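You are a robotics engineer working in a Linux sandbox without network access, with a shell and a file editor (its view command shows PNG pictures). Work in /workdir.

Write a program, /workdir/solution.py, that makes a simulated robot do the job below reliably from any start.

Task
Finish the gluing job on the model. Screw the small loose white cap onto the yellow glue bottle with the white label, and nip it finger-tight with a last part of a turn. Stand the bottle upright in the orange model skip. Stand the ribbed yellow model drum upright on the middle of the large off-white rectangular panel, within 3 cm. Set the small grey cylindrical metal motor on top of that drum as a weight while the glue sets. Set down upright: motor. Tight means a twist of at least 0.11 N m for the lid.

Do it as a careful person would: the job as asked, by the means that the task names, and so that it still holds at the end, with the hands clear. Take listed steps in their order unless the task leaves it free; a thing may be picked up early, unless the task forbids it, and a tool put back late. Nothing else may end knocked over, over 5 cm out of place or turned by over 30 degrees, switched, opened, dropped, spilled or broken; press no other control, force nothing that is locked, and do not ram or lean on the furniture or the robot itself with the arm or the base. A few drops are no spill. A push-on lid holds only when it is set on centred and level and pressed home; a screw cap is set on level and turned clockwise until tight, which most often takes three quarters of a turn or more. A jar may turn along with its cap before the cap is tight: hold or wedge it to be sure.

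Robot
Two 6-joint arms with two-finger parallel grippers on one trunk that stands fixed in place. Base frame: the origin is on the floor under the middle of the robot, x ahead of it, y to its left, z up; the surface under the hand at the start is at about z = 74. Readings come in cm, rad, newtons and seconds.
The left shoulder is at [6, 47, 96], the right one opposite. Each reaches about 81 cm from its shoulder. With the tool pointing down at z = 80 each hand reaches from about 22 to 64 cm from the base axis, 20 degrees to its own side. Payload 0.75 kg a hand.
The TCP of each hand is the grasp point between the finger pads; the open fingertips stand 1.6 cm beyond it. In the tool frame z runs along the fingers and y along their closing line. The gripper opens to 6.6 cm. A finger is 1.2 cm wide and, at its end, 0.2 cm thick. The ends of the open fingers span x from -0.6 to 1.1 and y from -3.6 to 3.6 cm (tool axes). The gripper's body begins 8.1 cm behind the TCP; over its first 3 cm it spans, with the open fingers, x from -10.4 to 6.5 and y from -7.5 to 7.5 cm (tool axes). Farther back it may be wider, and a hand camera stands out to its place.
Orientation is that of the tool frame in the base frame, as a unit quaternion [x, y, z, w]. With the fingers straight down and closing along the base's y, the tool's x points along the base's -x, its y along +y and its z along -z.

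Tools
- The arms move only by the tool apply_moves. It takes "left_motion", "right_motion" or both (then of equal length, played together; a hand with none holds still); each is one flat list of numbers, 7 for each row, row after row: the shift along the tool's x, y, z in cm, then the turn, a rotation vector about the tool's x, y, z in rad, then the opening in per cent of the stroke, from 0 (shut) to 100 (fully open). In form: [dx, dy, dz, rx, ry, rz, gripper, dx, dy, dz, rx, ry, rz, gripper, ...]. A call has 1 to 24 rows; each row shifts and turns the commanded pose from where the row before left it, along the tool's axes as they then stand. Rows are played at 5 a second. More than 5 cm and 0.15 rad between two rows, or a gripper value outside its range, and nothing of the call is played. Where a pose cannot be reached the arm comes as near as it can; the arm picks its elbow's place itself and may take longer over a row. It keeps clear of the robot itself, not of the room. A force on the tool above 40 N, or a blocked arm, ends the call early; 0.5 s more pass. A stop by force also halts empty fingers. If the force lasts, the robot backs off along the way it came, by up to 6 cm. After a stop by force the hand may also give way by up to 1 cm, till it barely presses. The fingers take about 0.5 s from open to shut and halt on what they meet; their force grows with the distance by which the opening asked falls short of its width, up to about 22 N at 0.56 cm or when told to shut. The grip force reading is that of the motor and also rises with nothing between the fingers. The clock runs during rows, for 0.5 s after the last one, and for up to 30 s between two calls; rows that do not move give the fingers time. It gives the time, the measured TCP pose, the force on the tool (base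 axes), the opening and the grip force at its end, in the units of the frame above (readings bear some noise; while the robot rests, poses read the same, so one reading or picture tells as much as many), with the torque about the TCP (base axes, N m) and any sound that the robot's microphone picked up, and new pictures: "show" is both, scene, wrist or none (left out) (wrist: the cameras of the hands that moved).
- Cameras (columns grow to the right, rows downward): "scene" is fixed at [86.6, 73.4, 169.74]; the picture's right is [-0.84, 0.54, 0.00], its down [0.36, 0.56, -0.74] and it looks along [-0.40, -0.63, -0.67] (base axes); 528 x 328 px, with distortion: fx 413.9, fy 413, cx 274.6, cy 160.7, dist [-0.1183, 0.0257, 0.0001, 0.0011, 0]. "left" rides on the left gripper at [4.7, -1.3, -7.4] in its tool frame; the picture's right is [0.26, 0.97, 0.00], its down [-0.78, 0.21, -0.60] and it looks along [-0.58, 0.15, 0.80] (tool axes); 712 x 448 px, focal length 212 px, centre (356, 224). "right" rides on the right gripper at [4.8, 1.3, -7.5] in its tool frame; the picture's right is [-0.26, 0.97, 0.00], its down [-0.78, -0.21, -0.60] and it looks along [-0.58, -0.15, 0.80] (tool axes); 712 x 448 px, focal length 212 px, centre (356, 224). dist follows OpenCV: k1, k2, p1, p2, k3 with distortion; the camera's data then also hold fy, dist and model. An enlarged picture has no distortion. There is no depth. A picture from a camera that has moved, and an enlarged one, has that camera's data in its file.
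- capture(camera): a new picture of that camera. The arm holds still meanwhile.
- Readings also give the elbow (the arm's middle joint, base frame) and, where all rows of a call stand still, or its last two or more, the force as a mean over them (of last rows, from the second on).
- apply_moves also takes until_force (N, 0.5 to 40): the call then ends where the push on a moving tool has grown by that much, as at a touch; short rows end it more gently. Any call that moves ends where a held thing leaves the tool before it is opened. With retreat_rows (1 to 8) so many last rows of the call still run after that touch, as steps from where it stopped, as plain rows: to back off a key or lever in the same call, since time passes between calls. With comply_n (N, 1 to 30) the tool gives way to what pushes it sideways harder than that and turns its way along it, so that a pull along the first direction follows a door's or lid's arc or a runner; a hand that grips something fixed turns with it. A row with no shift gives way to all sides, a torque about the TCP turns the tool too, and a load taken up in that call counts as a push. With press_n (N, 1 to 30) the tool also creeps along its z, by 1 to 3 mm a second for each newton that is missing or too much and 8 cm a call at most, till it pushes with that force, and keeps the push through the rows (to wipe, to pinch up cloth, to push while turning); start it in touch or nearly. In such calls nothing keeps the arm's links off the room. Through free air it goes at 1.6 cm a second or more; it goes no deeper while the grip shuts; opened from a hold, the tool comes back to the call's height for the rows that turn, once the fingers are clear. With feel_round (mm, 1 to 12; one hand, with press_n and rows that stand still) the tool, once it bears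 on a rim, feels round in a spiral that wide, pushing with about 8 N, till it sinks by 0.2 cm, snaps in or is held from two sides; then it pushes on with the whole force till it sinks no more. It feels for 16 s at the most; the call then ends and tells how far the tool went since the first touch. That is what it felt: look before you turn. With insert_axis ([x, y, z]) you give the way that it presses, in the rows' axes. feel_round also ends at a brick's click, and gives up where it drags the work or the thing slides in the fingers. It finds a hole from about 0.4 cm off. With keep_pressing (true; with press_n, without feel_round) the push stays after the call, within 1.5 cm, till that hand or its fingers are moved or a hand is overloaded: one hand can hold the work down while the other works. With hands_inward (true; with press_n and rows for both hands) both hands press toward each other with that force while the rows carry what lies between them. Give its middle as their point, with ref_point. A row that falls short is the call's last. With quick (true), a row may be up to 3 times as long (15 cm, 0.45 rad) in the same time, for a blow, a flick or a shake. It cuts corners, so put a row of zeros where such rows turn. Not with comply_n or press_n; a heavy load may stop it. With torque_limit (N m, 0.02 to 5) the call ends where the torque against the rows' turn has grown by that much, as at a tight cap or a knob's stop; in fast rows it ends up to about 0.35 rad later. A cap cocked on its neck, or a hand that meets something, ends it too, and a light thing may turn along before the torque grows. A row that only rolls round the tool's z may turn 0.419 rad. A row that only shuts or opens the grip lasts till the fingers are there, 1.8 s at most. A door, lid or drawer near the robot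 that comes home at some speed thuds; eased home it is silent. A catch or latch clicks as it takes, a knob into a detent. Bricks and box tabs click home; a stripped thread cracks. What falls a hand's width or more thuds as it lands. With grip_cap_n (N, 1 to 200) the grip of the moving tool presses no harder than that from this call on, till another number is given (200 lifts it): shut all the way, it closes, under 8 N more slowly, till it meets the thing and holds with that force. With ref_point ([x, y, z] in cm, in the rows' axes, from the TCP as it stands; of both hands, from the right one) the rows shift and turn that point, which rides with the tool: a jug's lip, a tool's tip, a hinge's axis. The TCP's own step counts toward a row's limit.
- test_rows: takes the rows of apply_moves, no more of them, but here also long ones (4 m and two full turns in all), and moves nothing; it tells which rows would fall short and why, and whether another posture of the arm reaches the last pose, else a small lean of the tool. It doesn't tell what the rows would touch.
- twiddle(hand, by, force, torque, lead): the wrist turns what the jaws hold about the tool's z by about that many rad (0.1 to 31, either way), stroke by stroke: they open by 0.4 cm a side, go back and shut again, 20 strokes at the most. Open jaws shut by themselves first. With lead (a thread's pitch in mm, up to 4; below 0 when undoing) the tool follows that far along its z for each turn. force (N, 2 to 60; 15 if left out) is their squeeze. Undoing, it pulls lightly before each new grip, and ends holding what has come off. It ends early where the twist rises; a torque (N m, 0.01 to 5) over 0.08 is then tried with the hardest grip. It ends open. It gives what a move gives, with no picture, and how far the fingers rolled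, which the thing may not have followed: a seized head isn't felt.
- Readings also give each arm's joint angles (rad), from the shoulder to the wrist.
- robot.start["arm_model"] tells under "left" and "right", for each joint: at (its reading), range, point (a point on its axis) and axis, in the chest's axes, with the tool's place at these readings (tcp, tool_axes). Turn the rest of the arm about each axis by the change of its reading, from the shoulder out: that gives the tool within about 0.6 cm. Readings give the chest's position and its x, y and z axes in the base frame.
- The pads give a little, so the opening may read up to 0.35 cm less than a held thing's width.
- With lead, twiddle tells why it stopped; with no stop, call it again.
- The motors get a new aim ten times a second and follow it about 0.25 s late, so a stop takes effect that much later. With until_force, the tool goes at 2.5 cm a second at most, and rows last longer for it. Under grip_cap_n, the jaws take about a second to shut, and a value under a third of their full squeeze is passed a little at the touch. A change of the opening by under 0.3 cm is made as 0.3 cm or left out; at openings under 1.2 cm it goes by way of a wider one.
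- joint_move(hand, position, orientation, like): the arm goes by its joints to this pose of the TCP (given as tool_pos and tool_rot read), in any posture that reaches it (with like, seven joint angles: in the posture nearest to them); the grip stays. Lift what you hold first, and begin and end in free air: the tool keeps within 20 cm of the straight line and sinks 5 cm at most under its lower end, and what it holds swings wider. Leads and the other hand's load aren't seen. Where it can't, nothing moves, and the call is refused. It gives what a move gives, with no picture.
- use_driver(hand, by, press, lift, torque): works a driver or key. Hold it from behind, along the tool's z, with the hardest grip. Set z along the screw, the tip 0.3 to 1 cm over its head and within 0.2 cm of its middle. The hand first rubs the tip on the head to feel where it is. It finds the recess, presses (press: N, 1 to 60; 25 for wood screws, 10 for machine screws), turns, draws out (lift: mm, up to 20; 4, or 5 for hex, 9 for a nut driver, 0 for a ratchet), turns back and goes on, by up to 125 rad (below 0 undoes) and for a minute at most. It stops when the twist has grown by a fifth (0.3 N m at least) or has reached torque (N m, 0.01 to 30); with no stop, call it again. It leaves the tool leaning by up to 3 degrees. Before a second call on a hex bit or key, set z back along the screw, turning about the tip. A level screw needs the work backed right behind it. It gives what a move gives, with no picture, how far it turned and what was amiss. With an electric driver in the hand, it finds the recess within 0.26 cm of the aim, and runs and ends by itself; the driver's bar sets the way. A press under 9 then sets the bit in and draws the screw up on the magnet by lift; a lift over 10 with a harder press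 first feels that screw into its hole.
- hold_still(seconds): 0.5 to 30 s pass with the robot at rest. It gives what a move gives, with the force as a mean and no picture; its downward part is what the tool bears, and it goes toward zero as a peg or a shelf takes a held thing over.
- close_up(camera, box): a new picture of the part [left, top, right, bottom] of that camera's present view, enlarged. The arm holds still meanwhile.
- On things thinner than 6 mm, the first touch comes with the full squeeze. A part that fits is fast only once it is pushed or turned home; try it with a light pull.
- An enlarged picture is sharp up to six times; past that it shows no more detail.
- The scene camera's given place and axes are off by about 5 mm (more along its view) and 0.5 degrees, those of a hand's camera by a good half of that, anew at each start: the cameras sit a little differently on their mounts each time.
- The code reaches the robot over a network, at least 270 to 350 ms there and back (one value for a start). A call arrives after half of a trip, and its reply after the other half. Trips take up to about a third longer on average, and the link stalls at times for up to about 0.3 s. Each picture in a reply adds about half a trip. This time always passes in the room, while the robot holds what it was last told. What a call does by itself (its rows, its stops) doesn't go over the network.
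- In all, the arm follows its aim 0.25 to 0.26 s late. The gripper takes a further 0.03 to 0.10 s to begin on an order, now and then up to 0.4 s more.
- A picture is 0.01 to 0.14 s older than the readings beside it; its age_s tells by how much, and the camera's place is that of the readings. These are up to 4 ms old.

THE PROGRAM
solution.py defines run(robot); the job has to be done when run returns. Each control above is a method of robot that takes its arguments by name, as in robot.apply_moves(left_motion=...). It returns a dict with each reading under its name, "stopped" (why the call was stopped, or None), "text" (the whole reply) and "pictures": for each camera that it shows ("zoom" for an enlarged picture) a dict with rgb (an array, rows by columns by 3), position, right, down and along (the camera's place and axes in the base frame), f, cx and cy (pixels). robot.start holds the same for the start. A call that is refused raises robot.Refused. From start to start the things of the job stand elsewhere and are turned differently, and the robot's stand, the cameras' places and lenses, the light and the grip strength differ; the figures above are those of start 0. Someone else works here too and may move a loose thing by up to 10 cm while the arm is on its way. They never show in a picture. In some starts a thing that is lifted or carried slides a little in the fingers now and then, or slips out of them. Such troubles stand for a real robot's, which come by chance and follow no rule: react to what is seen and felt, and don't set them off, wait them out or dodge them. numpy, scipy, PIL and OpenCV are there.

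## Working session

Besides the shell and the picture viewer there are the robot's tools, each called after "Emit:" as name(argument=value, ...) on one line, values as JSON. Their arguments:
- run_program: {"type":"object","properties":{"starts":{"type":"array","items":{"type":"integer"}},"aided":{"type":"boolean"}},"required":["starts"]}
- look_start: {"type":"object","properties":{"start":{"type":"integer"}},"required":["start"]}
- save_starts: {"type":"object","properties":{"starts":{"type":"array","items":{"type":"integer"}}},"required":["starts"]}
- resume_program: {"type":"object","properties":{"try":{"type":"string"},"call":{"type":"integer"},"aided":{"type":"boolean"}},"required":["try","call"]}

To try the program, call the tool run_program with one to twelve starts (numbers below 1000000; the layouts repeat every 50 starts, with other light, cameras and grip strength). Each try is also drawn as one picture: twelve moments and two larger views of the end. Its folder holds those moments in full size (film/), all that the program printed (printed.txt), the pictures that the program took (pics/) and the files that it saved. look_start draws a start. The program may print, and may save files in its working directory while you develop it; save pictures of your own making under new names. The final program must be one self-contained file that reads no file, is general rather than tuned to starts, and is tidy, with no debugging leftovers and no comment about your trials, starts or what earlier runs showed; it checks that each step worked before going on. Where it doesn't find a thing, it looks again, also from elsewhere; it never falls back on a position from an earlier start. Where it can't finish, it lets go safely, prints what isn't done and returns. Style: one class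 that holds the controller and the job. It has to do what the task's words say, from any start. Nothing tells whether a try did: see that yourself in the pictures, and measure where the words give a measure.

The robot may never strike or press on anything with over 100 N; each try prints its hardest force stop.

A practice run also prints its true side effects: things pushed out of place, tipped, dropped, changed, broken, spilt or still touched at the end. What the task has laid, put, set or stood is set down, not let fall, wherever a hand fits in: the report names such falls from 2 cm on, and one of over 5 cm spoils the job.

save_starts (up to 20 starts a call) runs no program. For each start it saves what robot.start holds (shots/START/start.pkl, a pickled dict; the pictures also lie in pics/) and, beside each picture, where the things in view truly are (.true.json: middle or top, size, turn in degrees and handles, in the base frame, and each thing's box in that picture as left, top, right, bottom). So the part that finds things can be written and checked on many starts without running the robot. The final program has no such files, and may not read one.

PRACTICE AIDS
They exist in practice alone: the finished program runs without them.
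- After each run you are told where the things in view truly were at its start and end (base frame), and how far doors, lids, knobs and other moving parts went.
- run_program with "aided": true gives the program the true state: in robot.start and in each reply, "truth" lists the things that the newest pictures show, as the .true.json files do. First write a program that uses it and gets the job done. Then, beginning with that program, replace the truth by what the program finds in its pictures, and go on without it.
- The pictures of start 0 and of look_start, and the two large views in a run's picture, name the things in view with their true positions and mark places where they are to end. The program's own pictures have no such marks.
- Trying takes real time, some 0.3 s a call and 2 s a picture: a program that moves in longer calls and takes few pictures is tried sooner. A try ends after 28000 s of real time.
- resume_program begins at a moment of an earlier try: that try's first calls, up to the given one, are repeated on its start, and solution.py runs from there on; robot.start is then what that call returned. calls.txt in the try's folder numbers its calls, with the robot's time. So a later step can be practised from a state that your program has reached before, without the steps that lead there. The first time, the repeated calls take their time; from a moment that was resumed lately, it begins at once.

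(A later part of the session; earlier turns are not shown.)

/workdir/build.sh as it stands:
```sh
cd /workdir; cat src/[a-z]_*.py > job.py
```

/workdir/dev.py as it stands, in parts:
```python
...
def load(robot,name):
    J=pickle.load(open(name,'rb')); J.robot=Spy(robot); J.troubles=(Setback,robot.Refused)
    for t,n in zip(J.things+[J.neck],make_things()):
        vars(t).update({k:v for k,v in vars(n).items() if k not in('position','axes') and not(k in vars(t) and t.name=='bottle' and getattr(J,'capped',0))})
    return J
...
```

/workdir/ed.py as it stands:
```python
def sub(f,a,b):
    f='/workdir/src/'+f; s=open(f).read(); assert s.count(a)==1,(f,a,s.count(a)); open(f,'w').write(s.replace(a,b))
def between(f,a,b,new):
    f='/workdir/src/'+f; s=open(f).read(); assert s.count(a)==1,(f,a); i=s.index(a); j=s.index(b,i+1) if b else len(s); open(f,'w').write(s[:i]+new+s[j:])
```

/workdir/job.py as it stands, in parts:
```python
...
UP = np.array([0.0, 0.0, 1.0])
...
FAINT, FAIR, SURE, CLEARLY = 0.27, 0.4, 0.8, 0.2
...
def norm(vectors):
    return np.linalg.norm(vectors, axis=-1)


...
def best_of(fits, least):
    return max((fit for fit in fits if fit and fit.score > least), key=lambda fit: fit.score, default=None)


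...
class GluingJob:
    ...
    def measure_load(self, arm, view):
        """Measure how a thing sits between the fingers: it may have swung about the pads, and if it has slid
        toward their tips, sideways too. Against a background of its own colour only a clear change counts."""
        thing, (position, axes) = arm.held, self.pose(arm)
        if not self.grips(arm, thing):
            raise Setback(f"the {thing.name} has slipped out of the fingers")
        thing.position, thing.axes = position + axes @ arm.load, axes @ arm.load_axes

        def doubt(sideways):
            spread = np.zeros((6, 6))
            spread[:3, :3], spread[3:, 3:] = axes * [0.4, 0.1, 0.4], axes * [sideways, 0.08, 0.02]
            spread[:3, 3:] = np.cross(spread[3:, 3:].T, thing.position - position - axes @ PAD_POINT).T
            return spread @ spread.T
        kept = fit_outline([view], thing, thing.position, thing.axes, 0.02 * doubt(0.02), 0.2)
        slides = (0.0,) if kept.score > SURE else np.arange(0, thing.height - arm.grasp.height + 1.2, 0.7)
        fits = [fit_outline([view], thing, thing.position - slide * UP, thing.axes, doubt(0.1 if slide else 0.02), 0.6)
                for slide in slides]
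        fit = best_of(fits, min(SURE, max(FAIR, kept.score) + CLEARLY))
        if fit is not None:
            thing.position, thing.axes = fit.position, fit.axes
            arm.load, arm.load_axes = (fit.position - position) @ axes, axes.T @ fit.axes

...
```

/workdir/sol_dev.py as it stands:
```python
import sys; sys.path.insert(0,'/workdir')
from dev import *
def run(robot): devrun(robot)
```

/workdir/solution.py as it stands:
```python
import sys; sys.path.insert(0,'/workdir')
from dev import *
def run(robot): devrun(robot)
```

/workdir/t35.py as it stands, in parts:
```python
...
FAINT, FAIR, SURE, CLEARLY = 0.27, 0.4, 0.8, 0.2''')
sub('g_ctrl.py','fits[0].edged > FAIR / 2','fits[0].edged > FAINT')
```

```bash
cd /workdir; rm -rf runs/073_start167 runs/073_start179 runs/073_start180 runs/073_start183; python loadset.py | tail -1; time timeout 570 python loadeval.py wide; cat > t39.py <<'E'
import sys,pickle
from dev import *
D=pickle.load(open('data2/loads.pkl','rb')); R=pickle.load(open('data2/loads_wide.pkl','rb'))
print(len(D))
for i,(r,(p,kept,fits)) in enumerate(zip(D,R)):
    b=best_of(fits,0)
    if b is None: continue
    t=np.degrees(norm(np.cross(UP,b.axes[:,2]))); real=abs(p[2]-r['foot']-.1)>0.5 or r['tilt']>3
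    if b.score<0.85 and b.score>max(0.45,kept.score+0.08) and (t>2.5 or norm(b.position-p)>0.45) or (real and b.score<0.85):
        print(r['run'][5:],r['call'],r['name'],'REAL' if real else '','kept %.2f best %.2f'%(kept.score,b.score),'move %.1f'%norm(b.position-p),'prior err %.1f'%(p[2]-r['foot']-.1),'err %.1f'%(b.position[2]-r['foot']-.1),'tilt true %d fit %.0f'%(r['tilt'],t))
E
python t39.py
```

```text
3613 Counter({('cap', False): 1134, ('bottle', False): 1003, ('drum', False): 876, ('motor', False): 585, ('bottle', True): 10, ('motor', True): 4, ('drum', True): 1})
3613
043_start1 226 bottle  kept 0.64 best 0.78 move 0.5 prior err -0.1 err -0.1 tilt true 0 fit 3
046_start12 179 bottle  kept 0.48 best 0.62 move 0.6 prior err -0.0 err -0.1 tilt true 1 fit 3
046_start3 370 bottle  kept 0.55 best 0.78 move 0.6 prior err -0.1 err -0.0 tilt true 0 fit 4
046_start5 243 cap  kept 0.65 best 0.75 move 2.0 prior err 0.2 err -1.7 tilt true 2 fit 1
047_start60 162 bottle  kept 0.59 best 0.72 move 0.6 prior err -0.0 err -0.2 tilt true 1 fit 3
047_start61 200 bottle  kept 0.50 best 0.66 move 0.6 prior err -0.1 err -0.1 tilt true 1 fit 4
047_start63 165 bottle REAL kept 0.32 best 0.82 move 1.3 prior err 1.5 err 0.4 tilt true 3 fit 4
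047_start63 168 bottle  kept 0.58 best 0.77 move 0.2 prior err 0.4 err 0.3 tilt true 1 fit 3
047_start65 175 bottle  kept 0.50 best 0.63 move 1.2 prior err -0.1 err -1.1 tilt true 1 fit 4
047_start68 176 bottle  kept 0.58 best 0.69 move 0.8 prior err -0.0 err -0.0 tilt true 1 fit 5
048_start74 169 bottle  kept 0.56 best 0.75 move 0.6 prior err -0.0 err -0.0 tilt true 1 fit 4
048_start77 194 bottle REAL kept 0.59 best 0.84 move 0.5 prior err 0.7 err 0.2 tilt true 1 fit 0
048_start79 174 bottle  kept 0.50 best 0.58 move 0.5 prior err 0.0 err -0.1 tilt true 0 fit 3
049_start81 155 bottle  kept 0.51 best 0.61 move 0.4 prior err 0.0 err 0.0 tilt true 1 fit 3
049_start86 193 bottle  kept 0.60 best 0.75 move 0.6 prior err -0.1 err -0.1 tilt true 0 fit 4
052_start101 167 bottle  kept 0.52 best 0.67 move 0.6 prior err -0.1 err -0.1 tilt true 0 fit 3
052_start103 139 bottle  kept 0.50 best 0.64 move 0.5 prior err -0.1 err -0.2 tilt true 0 fit 3
052_start107 216 motor REAL kept 0.89 best 0.84 move 0.1 prior err 0.3 err 0.2 tilt true 4 fit 1
053_start118 173 bottle  kept 0.57 best 0.65 move 0.9 prior err -0.0 err -0.1 tilt true 0 fit 5
059_start131 142 bottle  kept 0.45 best 0.55 move 1.2 prior err -0.0 err -1.0 tilt true 0 fit 5
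059_start137 139 bottle REAL kept 0.15 best 0.75 move 2.2 prior err 2.2 err 0.1 tilt true 7 fit 7
059_start137 143 bottle REAL kept 0.31 best 0.62 move 1.1 prior err 2.3 err 1.3 tilt true 8 fit 6
059_start137 194 bottle  kept 0.54 best 0.72 move 0.9 prior err -0.2 err -0.3 tilt true 1 fit 5
059_start137 246 bottle  kept 0.53 best 0.66 move 0.7 prior err 0.1 err -0.0 tilt true 0 fit 3
064_start137 147 bottle  kept 0.55 best 0.65 move 0.8 prior err 0.0 err -0.1 tilt true 0 fit 4
064_start138 166 bottle  kept 0.50 best 0.64 move 0.7 prior err -0.1 err -0.1 tilt true 0 fit 4
064_start139 155 bottle  kept 0.54 best 0.63 move 0.6 prior err 0.0 err -0.1 tilt true 0 fit 3
064_start152 154 bottle  kept 0.59 best 0.75 move 0.5 prior err -0.1 err -0.2 tilt true 1 fit 3
064_start153 143 bottle  kept 0.56 best 0.72 move 0.6 prior err 0.0 err -0.0 tilt true 0 fit 4
064_start154 139 bottle REAL kept 0.80 best 0.81 move 0.5 prior err -0.7 err -0.3 tilt true 2 fit 0
064_start154 141 bottle REAL kept 0.51 best 0.70 move 0.5 prior err -0.6 err -0.1 tilt true 2 fit 1
064_start154 186 motor  kept 0.68 best 0.79 move 0.6 prior err 0.0 err -0.4 tilt true 1 fit 3
064_start154 188 motor REAL kept 0.48 best 0.63 move 0.3 prior err -0.4 err -0.4 tilt true 4 fit 3
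064_start154 190 motor REAL kept 0.55 best 0.63 move 0.2 prior err -0.4 err -0.4 tilt true 4 fit 2
071_start161 171 bottle  kept 0.61 best 0.71 move 0.5 prior err -0.1 err -0.1 tilt true 0 fit 2
072_start156 269 motor  kept 0.55 best 0.67 move 0.2 prior err -0.0 err -0.1 tilt true 0 fit 3
072_start170 162 bottle  kept 0.52 best 0.62 move 0.6 prior err 0.0 err 0.0 tilt true 1 fit 4
072_start172 223 bottle REAL kept 0.59 best 0.67 move 0.2 prior err -0.4 err -0.5 tilt true 4 fit 0
072_start172 260 bottle  kept 0.58 best 0.81 move 0.5 prior err 0.1 err -0.5 tilt true 1 fit 2
072_start174 178 bottle  kept 0.55 best 0.64 move 0.7 prior err 0.1 err -0.0 tilt true 1 fit 5
072_start177 292 motor  kept 0.43 best 0.81 move 0.8 prior err 0.5 err -0.3 tilt true 2 fit 2
072_start177 292 motor REAL kept 0.75 best 0.76 move 0.2 prior err -0.6 err -0.4 tilt true 2 fit 1
073_start178 160 bottle  kept 0.57 best 0.66 move 0.7 prior err 0.0 err 0.0 tilt true 0 fit 4
073_start181 232 motor REAL kept 0.36 best 0.81 move 1.4 prior err 1.7 err 0.3 tilt true 0 fit 2
073_start182 160 bottle  kept 0.49 best 0.66 move 0.9 prior err -0.0 err -0.1 tilt true 0 fit 6
073_start186 142 bottle  kept 0.60 best 0.72 move 0.6 prior err -0.0 err -0.1 tilt true 0 fit 3
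073_start188 34 bottle REAL kept 0.47 best 0.85 move 0.5 prior err 0.5 err -0.0 tilt true 2 fit 0
075_start189 140 bottle  kept 0.55 best 0.64 move 0.6 prior err -0.1 err -0.2 tilt true 0 fit 2
075_start203 139 bottle  kept 0.48 best 0.68 move 0.6 prior err 0.1 err 0.1 tilt true 1 fit 4
075_start205 166 bottle  kept 0.52 best 0.60 move 0.2 prior err 0.2 err 0.3 tilt true 1 fit 3
075_start205 230 motor  kept 0.55 best 0.71 move 0.6 prior err 0.0 err -0.3 tilt true 1 fit 3
076_start207 156 bottle  kept 0.56 best 0.70 move 0.6 prior err 0.1 err 0.2 tilt true 0 fit 6
076_start211 175 bottle  kept 0.63 best 0.73 move 0.6 prior err -0.1 err -0.1 tilt true 0 fit 3
076_start215 233 bottle  kept 0.42 best 0.53 move 0.4 prior err -0.0 err -0.1 tilt true 1 fit 3
real	2m31.447s
user	4m20.367s
sys	0m35.956s
```

```bash
cd /workdir; python - <<'E'
from ed import *
sub('g_ctrl.py','min(SURE, max(FAIR, kept.score) + CLEARLY))','min(SURE, max(FAIR + CLEARLY, kept.score + 1.5 * CLEARLY)))')
E
sh build.sh; cat > t40.py <<'E'
import sys,pickle
from dev import *
D=pickle.load(open('data2/loads.pkl','rb')); R=pickle.load(open('data2/loads_wide.pkl','rb'))
for i,(r,(p,kept,fits)) in enumerate(zip(D,R)):
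    a=best_of(fits,min(SURE,max(FAIR,kept.score)+CLEARLY)); b=best_of(fits,min(SURE,max(FAIR+CLEARLY,kept.score+1.5*CLEARLY)))
    if a is not b: print(r['run'][5:],r['call'],r['name'],'kept %.2f best %.2f'%(kept.score,a.score),'move %.1f'%norm(a.position-p),'prior err %.1f'%(p[2]-r['foot']-.1),'err %.1f'%(a.position[2]-r['foot']-.1),'tilt true %d fit %.0f'%(r['tilt'],np.degrees(norm(np.cross(UP,a.axes[:,2])))))
E
python t40.py; cp sol_dev.py solution.py
```

```text
046_start3 370 bottle kept 0.55 best 0.78 move 0.6 prior err -0.1 err -0.0 tilt true 0 fit 4
059_start133 99 cap kept 0.40 best 0.61 move 0.3 prior err 0.1 err 0.3 tilt true 0 fit 1
071_start156 243 motor kept 0.55 best 0.77 move 0.3 prior err -0.1 err 0.1 tilt true 0 fit 1
Traceback (most recent call last):
  File "<stdin>", line 2, in <module>
  File "/workdir/ed.py", line 2, in sub
    f='/workdir/src/'+f; s=open(f).read(); assert s.count(a)==1,(f,a,s.count(a)); open(f,'w').write(s.replace(a,b))
                                                  ^^^^^^^^^^^^^
AssertionError: ('/workdir/src/g_ctrl.py', 'min(SURE, max(FAIR, kept.score) + CLEARLY))', 0)
```

Emit:
run_program(starts=[216,217,218,219,220,221,222,223,224,225], aided=true)

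```text
start 216: the program ran to its end; ended at 462 s after 265 calls; force stops 0; side effects: none; picture: runs/077_start216/film.png
truly, at the start (base frame, cm): glue bottle middle [48.1, 1.8, 78.9], turned 157.0 degrees; model skip middle [50.5, -10.0, 76.3], turned -77.0 degrees; yellow model drum middle [33.9, -14.2, 77.1], turned -34.0 degrees; spare floor panel middle [37.9, 27.0, 74.4], turned 5.0 degrees; drive motor middle [40.9, -1.3, 76.8], turned 149.0 degrees; lid middle [49.0, 7.0, 74.8], turned -90.0 degrees; model timber middle [63.5, -28.8, 74.7], turned -85.0 degrees; model timber middle [66.0, -22.5, 74.7], turned -104.0 degrees; spare wheel middle [57.0, -39.5, 75.1], turned -90.0 degrees; model timber middle [65.0, -31.0, 74.7], turned -86.0 degrees; cup of nuts middle [70.5, -13.5, 77.0], turned -90.0 degrees; stray screw middle [53.0, 20.5, 74.2], turned -35.0 degrees; yellow duster middle [67.3, 0.6, 74.0], its own corners [[57.3, 11.0, 74.1], [56.7, -8.8, 74.1], [76.6, -9.4, 74.2], [77.2, 10.3, 74.1]], 100% lying open; model pallet middle [67.5, -40.5, 74.5], turned -99.0 degrees; green battery middle [58.0, -50.0, 75.0], turned -86.0 degrees
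truly, at the end (base frame, cm): glue bottle middle [50.7, -10.0, 79.3], turned 115.0 degrees; model skip middle [50.5, -10.0, 76.3], turned -77.0 degrees; yellow model drum middle [38.0, 26.7, 77.9], turned 6.0 degrees; spare floor panel middle [37.9, 27.0, 74.4], turned 5.0 degrees; drive motor middle [38.0, 26.7, 83.9], turned 164.0 degrees; near cab door middle [27.5, -69.5, 89.9], turned to 0.0 degrees (shut 0.0, open 80.0); far cab door middle [44.9, -69.5, 89.9], turned to 0.0 degrees (shut 0.0, open 80.0); stray screw middle [51.4, 39.3, 74.2], turned -111.0 degrees; stray screw middle [54.1, -33.1, 74.2], turned 20.0 degrees; truck front wheels middle [36.2, -71.5, 78.3], turned to -0.0 degrees (shut 0.0, open 360.0); model truck middle [36.2, -90.7, 88.5], turned -90.0 degrees; spare wheel middle [57.0, -39.5, 75.1], turned -90.0 degrees; lid middle [50.7, -10.0, 83.7], turned 99.0 degrees; green battery middle [58.0, -50.0, 75.0], turned -86.0 degrees; stray screw middle [53.0, 20.5, 74.2], turned -35.0 degrees; stray screw middle [53.2, -20.7, 74.2], turned -106.0 degrees
truly, parts that move: truck front wheels turns from 0 (shut) to 360 (open) degrees: -0 at the start, -0 to -0 on the way, -0 at the end; near cab door turns from 0 (shut) to 80 (open) degrees: 0 at the start, 0 to 0 on the way, 0 at the end; far cab door turns from 0 (shut) to 80 (open) degrees: 0 at the start, 0 to 0 on the way, 0 at the end
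bottle l l20 c1.2 [48.  2.]>[34. 14.] | cap l l10 c0.9 [49.  7.]>[46. 16.] | set_cap_on@99 | tighten@131 cap-271 bottle-11 T0.43 | bottle r l35 c1.9 [34. 14.]>[ 50. -10.] | drum r l0 c0.0 [ 34. -14.]>[32.  0.] | drum l l0 c0.0 [32.  0.]>[38. 27.] | motor l l20 c1.0 [41. -1.]>[38. 27.] | take_stock@265
open: []

start 217: the program ran to its end; ended at 614 s after 350 calls; force stops 0; side effects: none; picture: runs/077_start217/film.png
truly, at the start (base frame, cm): glue bottle middle [45.9, -2.5, 78.9], turned 87.0 degrees; model skip middle [63.0, -24.5, 76.3], turned 0.0 degrees; yellow model drum middle [41.8, -19.2, 77.1], turned 127.0 degrees; spare floor panel middle [41.6, 14.3, 74.4], turned -25.0 degrees; drive motor middle [33.4, -13.3, 76.8], turned 163.0 degrees; lid middle [54.0, -3.0, 74.8], turned -90.0 degrees; spare wheel middle [62.0, -49.5, 75.1], turned -90.0 degrees; paint brush middle [71.4, 4.1, 74.5], turned 5.0 degrees; model timber middle [68.5, -38.8, 74.7], turned -85.0 degrees
truly, at the end (base frame, cm): glue bottle middle [63.5, -24.5, 79.3], turned 50.0 degrees; model skip middle [63.0, -24.5, 76.3], turned 0.0 degrees; yellow model drum middle [41.8, 14.1, 77.9], turned 160.0 degrees; spare floor panel middle [41.6, 14.3, 74.4], turned -25.0 degrees; drive motor middle [41.8, 14.1, 83.9], turned -174.0 degrees; near cab door middle [32.5, -79.5, 89.9], turned to 0.0 degrees (shut 0.0, open 80.0); stray screw middle [58.2, -30.7, 74.2], turned -106.0 degrees; lid middle [63.5, -24.4, 83.7], turned -19.0 degrees
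truly, parts that move: near cab door turns from 0 (shut) to 80 (open) degrees: 0 at the start, 0 to 0 on the way, 0 at the end
bottle r l10 c0.9 [45. -3.]>[40. -6.] | cap r l28 c2.8 [53. -4.]>[ 48. -14.] | !! set_cap_on @115: the bottle is not where it was | take_stock@156 | set_cap_on@186 | tighten@221 cap-268 bottle-9 T0.43 | bottle r l20 c1.1 [40. -6.]>[ 62. -25.] | drum r l0 c0.0 [ 41. -20.]>[36. -4.] | drum l l10 c0.7 [36. -4.]>[41. 13.] | motor l l35 c1.9 [ 33. -14.]>[41. 13.] | take_stock@350
open: []

start 218: the program ran to its end; ended at 531 s after 305 calls; force stops 0; side effects: none; picture: runs/077_start218/film.png
truly, at the start (base frame, cm): glue bottle middle [48.2, -18.9, 78.9], turned -65.0 degrees; model skip middle [58.0, -19.5, 76.3], turned 0.0 degrees; yellow model drum middle [33.5, -24.1, 77.1], turned 10.0 degrees; spare floor panel middle [32.0, 17.0, 74.4], turned -91.0 degrees; drive motor middle [49.5, -6.8, 76.8], turned -67.0 degrees; lid middle [49.0, 2.0, 74.8], turned -90.0 degrees; spare wheel middle [57.0, -44.5, 75.1], turned -90.0 degrees; model timber middle [63.5, -33.8, 74.7], turned -85.0 degrees; model timber middle [65.0, -36.0, 74.7], turned -86.0 degrees; model timber middle [66.0, -27.5, 74.7], turned -104.0 degrees; cup of nuts middle [70.5, -18.5, 77.0], turned -90.0 degrees; model pallet middle [67.5, -45.5, 74.5], turned -99.0 degrees; green battery middle [58.0, -55.0, 75.0], turned -86.0 degrees; paint brush middle [66.4, 9.1, 74.5], turned 5.0 degrees; blue model drum middle [79.5, -35.0, 77.1], turned -90.0 degrees; yellow duster middle [67.3, -4.4, 74.0], its own corners [[57.3, 6.0, 74.1], [56.7, -13.8, 74.1], [76.6, -14.4, 74.2], [77.2, 5.3, 74.1]], 100% lying open
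truly, at the end (base frame, cm): glue bottle middle [57.8, -19.3, 79.3], turned -49.0 degrees; model skip middle [58.0, -19.5, 76.3], turned 0.0 degrees; yellow model drum middle [32.1, 16.7, 77.9], turned 42.0 degrees; spare floor panel middle [32.0, 17.0, 74.4], turned -91.0 degrees; drive motor middle [32.0, 16.7, 83.9], turned -45.0 degrees; near cab door middle [27.5, -74.5, 89.9], turned to 0.0 degrees (shut 0.0, open 80.0); far cab door middle [44.9, -74.5, 89.9], turned to 0.0 degrees (shut 0.0, open 80.0); stray screw middle [53.2, -25.7, 74.2], turned -106.0 degrees; spare wheel middle [57.0, -44.5, 75.1], turned -90.0 degrees; loading ramp middle [57.0, 47.7, 74.6], turned -90.0 degrees; lid middle [57.8, -19.3, 83.7], turned -102.0 degrees; truck front wheels middle [36.2, -76.5, 78.3], turned to -0.0 degrees (shut 0.0, open 360.0)
truly, parts that move: near cab door turns from 0 (shut) to 80 (open) degrees: 0 at the start, 0 to 0 on the way, 0 at the end; far cab door turns from 0 (shut) to 80 (open) degrees: 0 at the start, 0 to 0 on the way, 0 at the end; truck front wheels turns from 0 (shut) to 360 (open) degrees: -0 at the start, -0 to -0 on the way, -0 at the end
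bottle r l0 c0.1 [ 49. -19.]>[40. -6.] | cap l l35 c2.6 [49.  2.]>[ 32. -14.] | set_cap_on@106 | tighten@136 cap-270 bottle0 T0.53 | bottle r l10 c1.0 [40. -6.]>[ 58. -19.] | drum r l0 c0.2 [ 34. -24.]>[34.  0.] | drum l l0 c0.1 [34.  0.]>[32. 17.] | motor r l35 c2.9 [50. -7.]>[32. 17.] | !! carry @233: the motor has slid in the fingers | take_stock@259 | motor l l10 c1.0 [42. -0.]>[32. 17.] | take_stock@305
open: []

start 219: the program ran to its end; ended at 549 s after 305 calls; force stops 0; side effects: none; picture: runs/077_start219/film.png
truly, at the start (base frame, cm): glue bottle middle [41.1, -1.5, 78.9], turned 161.0 degrees; model skip middle [51.7, -11.7, 76.3], turned 96.0 degrees; yellow model drum middle [31.1, -6.3, 77.1], turned -159.0 degrees; spare floor panel middle [39.1, 28.6, 74.4], turned -25.0 degrees; drive motor middle [28.3, 13.4, 76.8], turned 136.0 degrees; lid middle [49.0, 7.0, 74.8], turned -90.0 degrees; model timber middle [66.0, -22.5, 74.7], turned -104.0 degrees; model timber middle [63.5, -28.8, 74.7], turned -85.0 degrees
truly, at the end (base frame, cm): glue bottle middle [51.8, -11.7, 79.3], turned 112.0 degrees; model skip middle [51.7, -11.7, 76.3], turned 96.0 degrees; yellow model drum middle [39.3, 28.6, 77.9], turned -129.0 degrees; spare floor panel middle [39.1, 28.6, 74.4], turned -25.0 degrees; drive motor middle [39.1, 28.5, 83.9], turned 152.0 degrees; near cab door middle [27.5, -69.5, 89.9], turned to 0.0 degrees (shut 0.0, open 80.0); stray screw middle [51.4, 39.3, 74.2], turned -111.0 degrees; far cab door middle [44.9, -69.5, 89.9], turned to 0.0 degrees (shut 0.0, open 80.0); stray screw middle [54.1, -33.1, 74.2], turned 20.0 degrees; truck front wheels middle [36.2, -71.5, 78.3], turned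 to -0.0 degrees (shut 0.0, open 360.0); model truck middle [36.2, -90.7, 88.5], turned -90.0 degrees; spare wheel middle [57.0, -39.5, 75.1], turned -90.0 degrees; lid middle [51.8, -11.7, 83.7], turned 43.0 degrees; loading ramp middle [57.0, 52.7, 74.6], turned -90.0 degrees; green battery middle [58.0, -50.0, 75.0], turned -86.0 degrees; stray screw middle [53.0, 20.5, 74.2], turned -35.0 degrees
truly, parts that move: near cab door turns from 0 (shut) to 80 (open) degrees: 0 at the start, 0 to 0 on the way, 0 at the end; far cab door turns from 0 (shut) to 80 (open) degrees: 0 at the start, 0 to 0 on the way, 0 at the end; truck front wheels turns from 0 (shut) to 360 (open) degrees: -0 at the start, -0 to -0 on the way, -0 at the end
bottle l l20 c1.1 [41. -2.]>[44. 14.] | cap l l10 c1.8 [49.  6.]>[52. 24.] | set_cap_on@108 | tighten@148 cap-274 bottle-8 T0.40 | bottle l l0 c0.0 [44. 14.]>[32.  2.] | bottle r l10 c0.5 [32.  2.]>[ 52. -13.] | drum l l10 c1.0 [31. -7.]>[39. 28.] | motor l l0 c0.0 [28. 13.]>[39. 28.] | !! pick_up @237: the motor has been moved | take_stock@259 | motor l l0 c0.0 [29. 18.]>[39. 28.] | take_stock@305
open: []

start 220: the program ran to its end; ended at 441 s after 238 calls; force stops 0; side effects: none; picture: runs/077_start220/film.png
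truly, at the start (base frame, cm): glue bottle middle [31.0, -14.0, 78.9], turned -82.0 degrees; model skip middle [53.0, -24.5, 76.3], turned 0.0 degrees; yellow model drum middle [42.3, -17.2, 77.1], turned -128.0 degrees; spare floor panel middle [28.3, 12.4, 74.4], turned 11.0 degrees; drive motor middle [30.9, -5.6, 76.8], turned -28.0 degrees; lid middle [44.0, -3.0, 74.8], turned -90.0 degrees; stray screw middle [48.0, 10.5, 74.2], turned -35.0 degrees; stray screw middle [49.1, -43.1, 74.2], turned 20.0 degrees; model timber middle [58.5, -38.8, 74.7], turned -85.0 degrees; model timber middle [61.0, -32.5, 74.7], turned -104.0 degrees; model timber middle [60.0, -41.0, 74.7], turned -86.0 degrees; cup of nuts middle [65.5, -23.5, 77.0], turned -90.0 degrees; spare wheel middle [52.0, -49.5, 75.1], turned -90.0 degrees; paint brush middle [61.4, 4.1, 74.5], turned 5.0 degrees; yellow duster middle [62.3, -9.4, 74.0], its own corners [[52.3, 1.0, 74.1], [51.7, -18.8, 74.1], [71.6, -19.4, 74.2], [72.2, 0.3, 74.1]], 100% lying open; model pallet middle [62.5, -50.5, 74.5], turned -99.0 degrees
truly, at the end (base frame, cm): glue bottle middle [53.3, -24.3, 79.3], turned -110.0 degrees; model skip middle [53.0, -24.5, 76.3], turned 0.0 degrees; yellow model drum middle [28.4, 12.8, 77.9], turned -83.0 degrees; spare floor panel middle [28.3, 12.4, 74.4], turned 11.0 degrees; drive motor middle [28.5, 12.8, 83.9], turned -20.0 degrees; stray screw middle [46.4, 29.3, 74.2], turned -111.0 degrees; lid middle [53.3, -24.3, 83.7], turned -121.0 degrees; loading ramp middle [52.0, 42.7, 74.6], turned -90.0 degrees; spare wheel middle [52.0, -49.5, 75.1], turned -90.0 degrees; near cab door middle [22.5, -79.5, 89.9], turned to 0.0 degrees (shut 0.0, open 80.0); model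 timber middle [58.5, -38.8, 74.7], turned -85.0 degrees; green battery middle [53.0, -60.0, 75.0], turned -86.0 degrees; far cab door middle [39.9, -79.5, 89.9], turned to 0.0 degrees (shut 0.0, open 80.0); model timber middle [60.0, -41.0, 74.7], turned -86.0 degrees
truly, parts that move: near cab door turns from 0 (shut) to 80 (open) degrees: 0 at the start, 0 to 0 on the way, 0 at the end; far cab door turns from 0 (shut) to 80 (open) degrees: 0 at the start, 0 to 0 on the way, 0 at the end
bottle r l0 c0.1 [ 30. -14.]>[30.  2.] | cap r l10 c0.7 [43. -3.]>[40. -6.] | set_cap_on@100 | tighten@129 cap-267 bottle1 T0.57 | bottle r l0 c0.3 [30.  2.]>[ 52. -24.] | drum r l28 c1.7 [ 42. -17.]>[28. 13.] | motor l l10 c0.7 [30. -5.]>[28. 13.] | take_stock@238
open: []

start 221: the program ran to its end; ended at 489 s after 289 calls; force stops 0; side effects: none; picture: runs/077_start221/film.png
truly, at the start (base frame, cm): glue bottle middle [38.6, 6.2, 78.9], turned -170.0 degrees; model skip middle [45.5, -16.3, 76.3], turned 99.0 degrees; yellow model drum middle [26.2, -23.5, 77.1], turned -172.0 degrees; spare floor panel middle [32.5, 20.1, 74.4], turned -11.0 degrees; drive motor middle [27.8, -9.4, 76.8], turned -41.0 degrees; lid middle [44.0, 2.0, 74.8], turned -90.0 degrees
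truly, at the end (base frame, cm): glue bottle middle [45.6, -16.5, 79.3], turned 151.0 degrees; model skip middle [45.5, -16.3, 76.3], turned 99.0 degrees; yellow model drum middle [32.9, 20.1, 77.9], turned -127.0 degrees; spare floor panel middle [32.5, 20.1, 74.4], turned -11.0 degrees; drive motor middle [32.8, 20.1, 83.9], turned 14.0 degrees; stray screw middle [46.4, 34.3, 74.2], turned -111.0 degrees; lid middle [45.6, -16.5, 83.7], turned 94.0 degrees; near cab door middle [22.5, -74.5, 89.9], turned to 0.0 degrees (shut 0.0, open 80.0); spare wheel middle [52.0, -44.5, 75.1], turned -90.0 degrees; far cab door middle [39.9, -74.5, 89.9], turned to 0.0 degrees (shut 0.0, open 80.0); loading ramp middle [52.0, 47.7, 74.6], turned -90.0 degrees; green battery middle [53.0, -55.0, 75.0], turned -86.0 degrees; model timber middle [58.5, -33.8, 74.7], turned -85.0 degrees; stray screw middle [48.0, 15.5, 74.2], turned -35.0 degrees; truck front wheels middle [31.2, -76.5, 78.3], turned to -0.0 degrees (shut 0.0, open 360.0); model timber middle [60.0, -36.0, 74.7], turned -86.0 degrees
truly, parts that move: near cab door turns from 0 (shut) to 80 (open) degrees: 0 at the start, 0 to 0 on the way, 0 at the end; far cab door turns from 0 (shut) to 80 (open) degrees: 0 at the start, 0 to 0 on the way, 0 at the end; truck front wheels turns from 0 (shut) to 360 (open) degrees: -0 at the start, -0 to -0 on the way, -0 at the end
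bottle l l0 c0.0 [38.  6.]>[44. 12.] | cap l l10 c1.4 [43.  2.]>[50. 22.] | set_cap_on@103 | tighten@133 cap-271 bottle-1 T0.52 | bottle l l0 c0.0 [44. 12.]>[30.  0.] | bottle r l0 c0.0 [30. -0.]>[ 45. -16.] | drum r l0 c0.1 [ 25. -23.]>[30.  0.] | drum l l0 c0.0 [30.  0.]>[32. 20.] | motor l l20 c1.5 [27. -9.]>[32. 21.] | take_stock@289
open: []

start 222: the program ran to its end; ended at 488 s after 276 calls; force stops 0; side effects: none; picture: runs/077_start222/film.png
truly, at the start (base frame, cm): glue bottle middle [46.9, -5.3, 78.9], turned 14.0 degrees; model skip middle [58.0, -19.5, 76.3], turned 0.0 degrees; yellow model drum middle [30.3, -15.0, 77.1], turned -72.0 degrees; spare floor panel middle [41.0, 22.4, 74.4], turned 66.0 degrees; drive motor middle [39.7, -5.5, 76.8], turned -29.0 degrees; lid middle [49.0, 2.0, 74.8], turned -90.0 degrees; paint brush middle [66.4, 9.1, 74.5], turned 5.0 degrees
truly, at the end (base frame, cm): glue bottle middle [58.7, -19.4, 79.3], turned -5.0 degrees; model skip middle [58.0, -19.5, 76.3], turned 0.0 degrees; yellow model drum middle [41.3, 22.3, 77.9], turned -38.0 degrees; spare floor panel middle [41.0, 22.4, 74.4], turned 66.0 degrees; drive motor middle [41.5, 22.3, 83.9], turned -7.0 degrees; near cab door middle [27.5, -74.5, 89.9], turned to 0.0 degrees (shut 0.0, open 80.0); stray screw middle [51.4, 34.3, 74.2], turned -111.0 degrees; stray screw middle [53.2, -25.7, 74.2], turned -106.0 degrees; spare wheel middle [57.0, -44.5, 75.1], turned -90.0 degrees; far cab door middle [44.9, -74.5, 89.9], turned to 0.0 degrees (shut 0.0, open 80.0); loading ramp middle [57.0, 47.7, 74.6], turned -90.0 degrees; lid middle [58.7, -19.4, 83.7], turned 108.0 degrees; truck front wheels middle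 [36.2, -76.5, 78.3], turned to -0.0 degrees (shut 0.0, open 360.0); green battery middle [58.0, -55.0, 75.0], turned -86.0 degrees
truly, parts that move: near cab door turns from 0 (shut) to 80 (open) degrees: 0 at the start, 0 to 0 on the way, 0 at the end; far cab door turns from 0 (shut) to 80 (open) degrees: 0 at the start, 0 to 0 on the way, 0 at the end; truck front wheels turns from 0 (shut) to 360 (open) degrees: -0 at the start, -0 to -0 on the way, -0 at the end
bottle r l28 c1.5 [46. -6.]>[34. 10.] | cap l l20 c1.3 [48.  2.]>[48. 14.] | set_cap_on@99 | tighten@128 cap-272 bottle0 T0.52 | bottle r l28 c1.5 [34. 10.]>[ 58. -20.] | drum r l0 c0.1 [ 30. -15.]>[32.  0.] | drum l l0 c0.0 [32.  0.]>[40. 22.] | motor l l20 c1.3 [39. -6.]>[41. 22.] | take_stock@276
open: []

start 223: the program ran to its end; ended at 434 s after 252 calls; force stops 0; side effects: none; picture: runs/077_start223/film.png
truly, at the start (base frame, cm): glue bottle middle [40.7, 3.4, 78.9], turned 85.0 degrees; model skip middle [63.0, -14.5, 76.3], turned 0.0 degrees; yellow model drum middle [44.0, -23.2, 77.1], turned -37.0 degrees; spare floor panel middle [45.6, 25.3, 74.4], turned 88.0 degrees; drive motor middle [32.4, 4.0, 76.8], turned -179.0 degrees; lid middle [54.0, 7.0, 74.8], turned -90.0 degrees
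truly, at the end (base frame, cm): glue bottle middle [63.1, -14.4, 79.3], turned 59.0 degrees; model skip middle [63.0, -14.5, 76.3], turned 0.0 degrees; yellow model drum middle [45.8, 25.1, 77.9], turned 9.0 degrees; spare floor panel middle [45.6, 25.3, 74.4], turned 88.0 degrees; drive motor middle [45.9, 25.0, 83.9], turned -150.0 degrees; near cab door middle [32.5, -69.5, 89.9], turned to 0.0 degrees (shut 0.0, open 80.0); far cab door middle [49.9, -69.5, 89.9], turned to 0.0 degrees (shut 0.0, open 80.0); truck front wheels middle [41.2, -71.5, 78.3], turned to -0.0 degrees (shut 0.0, open 360.0); model truck middle [41.2, -90.7, 88.5], turned -90.0 degrees
truly, parts that move: near cab door turns from 0 (shut) to 80 (open) degrees: 0 at the start, 0 to 0 on the way, 0 at the end; truck front wheels turns from 0 (shut) to 360 (open) degrees: -0 at the start, -0 to -0 on the way, -0 at the end; far cab door turns from 0 (shut) to 80 (open) degrees: 0 at the start, 0 to 0 on the way, 0 at the end
cap l l20 c1.9 [54.  7.]>[36. 14.] | set_cap_on@87 | tighten@118 cap-270 bottle-1 T0.54 | bottle r l28 c1.7 [41.  3.]>[ 63. -14.] | drum r l0 c0.0 [ 44. -23.]>[40. -6.] | drum l l28 c1.5 [40. -6.]>[46. 25.] | motor l l0 c0.0 [33.  4.]>[46. 25.] | take_stock@252
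open: []

start 224: the program ran to its end; ended at 440 s after 255 calls; force stops 0; side effects: none; picture: runs/077_start224/film.png
truly, at the start (base frame, cm): glue bottle middle [30.6, -12.8, 78.9], turned 72.0 degrees; model skip middle [46.5, -17.0, 76.3], turned -100.0 degrees; yellow model drum middle [32.8, -27.0, 77.1], turned 55.0 degrees; spare floor panel middle [37.6, 24.5, 74.4], turned -162.0 degrees; drive motor middle [24.2, -8.1, 76.8], turned -166.0 degrees; lid middle [44.0, 2.0, 74.8], turned -90.0 degrees; stray screw middle [49.1, -38.1, 74.2], turned 20.0 degrees; yellow duster middle [62.3, -4.4, 74.0], its own corners [[52.3, 6.0, 74.1], [51.7, -13.8, 74.1], [71.6, -14.4, 74.2], [72.2, 5.3, 74.1]], 100% lying open; paint brush middle [61.4, 9.1, 74.5], turned 5.0 degrees; spare wheel middle [52.0, -44.5, 75.1], turned -90.0 degrees; model timber middle [58.5, -33.8, 74.7], turned -85.0 degrees; paint stirrer middle [64.1, 13.4, 74.4], turned -10.0 degrees; model timber middle [60.0, -36.0, 74.7], turned -86.0 degrees; model timber middle [61.0, -27.5, 74.7], turned -104.0 degrees; cup of nuts middle [65.5, -18.5, 77.0], turned -90.0 degrees; green battery middle [53.0, -55.0, 75.0], turned -86.0 degrees
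truly, at the end (base frame, cm): glue bottle middle [45.7, -17.8, 79.3], turned 52.0 degrees; model skip middle [46.5, -17.0, 76.3], turned -100.0 degrees; yellow model drum middle [37.8, 24.3, 77.9], turned 111.0 degrees; spare floor panel middle [37.6, 24.5, 74.4], turned -162.0 degrees; drive motor middle [37.8, 24.4, 83.9], turned -79.0 degrees; lid middle [45.7, -17.8, 83.7], turned -104.0 degrees; near cab door middle [22.5, -74.5, 89.9], turned to 0.0 degrees (shut 0.0, open 80.0); stray screw middle [49.1, -38.1, 74.2], turned 20.0 degrees; spare wheel middle [52.0, -44.5, 75.1], turned -90.0 degrees; loading ramp middle [52.0, 47.7, 74.6], turned -90.0 degrees; far cab door middle [39.9, -74.5, 89.9], turned to 0.0 degrees (shut 0.0, open 80.0); green battery middle [53.0, -55.0, 75.0], turned -86.0 degrees; stray screw middle [48.0, 15.5, 74.2], turned -35.0 degrees; truck front wheels middle [31.2, -76.5, 78.3], turned to -0.0 degrees (shut 0.0, open 360.0); model timber middle [58.5, -33.8, 74.7], turned -85.0 degrees; model truck middle [31.2, -95.7, 88.5], turned -90.0 degrees
truly, parts that move: near cab door turns from 0 (shut) to 80 (open) degrees: 0 at the start, 0 to 0 on the way, 0 at the end; far cab door turns from 0 (shut) to 80 (open) degrees: 0 at the start, 0 to 0 on the way, 0 at the end; truck front wheels turns from 0 (shut) to 360 (open) degrees: -0 at the start, -0 to -0 on the way, -0 at the end
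bottle r l0 c0.1 [ 31. -13.]>[ 38. -12.] | cap r l20 c1.3 [44.  2.]>[ 44. -30.] | set_cap_on@97 | tighten@129 cap-267 bottle0 T0.46 | bottle r l0 c0.1 [ 38. -12.]>[ 47. -17.] | drum r l0 c0.0 [ 33. -27.]>[30.  0.] | drum l l0 c0.0 [30.  0.]>[38. 25.] | motor l l28 c2.2 [24. -8.]>[38. 25.] | take_stock@255
open: []

start 225: the program ran to its end; ended at 407 s after 249 calls; force stops 0; side effects: none; picture: runs/077_start225/film.png
truly, at the start (base frame, cm): glue bottle middle [47.5, -4.1, 78.9], turned 136.0 degrees; model skip middle [63.0, -19.5, 76.3], turned 0.0 degrees; yellow model drum middle [39.7, -9.8, 77.1], turned 130.0 degrees; spare floor panel middle [46.3, 17.9, 74.4], turned -53.0 degrees; drive motor middle [35.5, -0.5, 76.8], turned -56.0 degrees; lid middle [54.0, 2.0, 74.8], turned -90.0 degrees
truly, at the end (base frame, cm): glue bottle middle [62.9, -19.4, 79.3], turned 110.0 degrees; model skip middle [63.0, -19.5, 76.3], turned 0.0 degrees; yellow model drum middle [46.3, 17.8, 77.9], turned 155.0 degrees; spare floor panel middle [46.3, 17.9, 74.4], turned -53.0 degrees; drive motor middle [46.3, 17.7, 83.9], turned -30.0 degrees; near cab door middle [32.5, -74.5, 89.9], turned to 0.0 degrees (shut 0.0, open 80.0); stray screw middle [56.4, 34.3, 74.2], turned -111.0 degrees; stray screw middle [59.1, -38.1, 74.2], turned 20.0 degrees; far cab door middle [49.9, -74.5, 89.9], turned to 0.0 degrees (shut 0.0, open 80.0)
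truly, parts that move: near cab door turns from 0 (shut) to 80 (open) degrees: 0 at the start, 0 to 0 on the way, 0 at the end; far cab door turns from 0 (shut) to 80 (open) degrees: 0 at the start, 0 to 0 on the way, 0 at the end
bottle r l10 c1.0 [47. -4.]>[ 50. -10.] | cap r l35 c4.9 [54.  2.]>[ 50. -22.] | set_cap_on@112 | tighten@144 cap-269 bottle-2 T0.44 | bottle r l28 c1.5 [ 50. -10.]>[ 63. -19.] | drum l l28 c2.1 [ 40. -10.]>[46. 18.] | motor l l10 c0.5 [35. -1.]>[46. 18.] | take_stock@249
open: []
```

```bash
cd /workdir; grep -ln "def measure_load" src/*; grep -n "max(FAIR, kept.score)" src/*; wc -l src/*
```

```text
src/h_job.py
src/h_job.py:59:        fit = best_of(fits, min(SURE, max(FAIR, kept.score) + CLEARLY))
  135 src/a_head.py
  134 src/b_arm.py
  201 src/c_view.py
  204 src/d_thing.py
  121 src/e_plan.py
  313 src/g_ctrl.py
  240 src/h_job.py
  183 src/i_cap.py
  172 src/j_main.py
 1703 total
```

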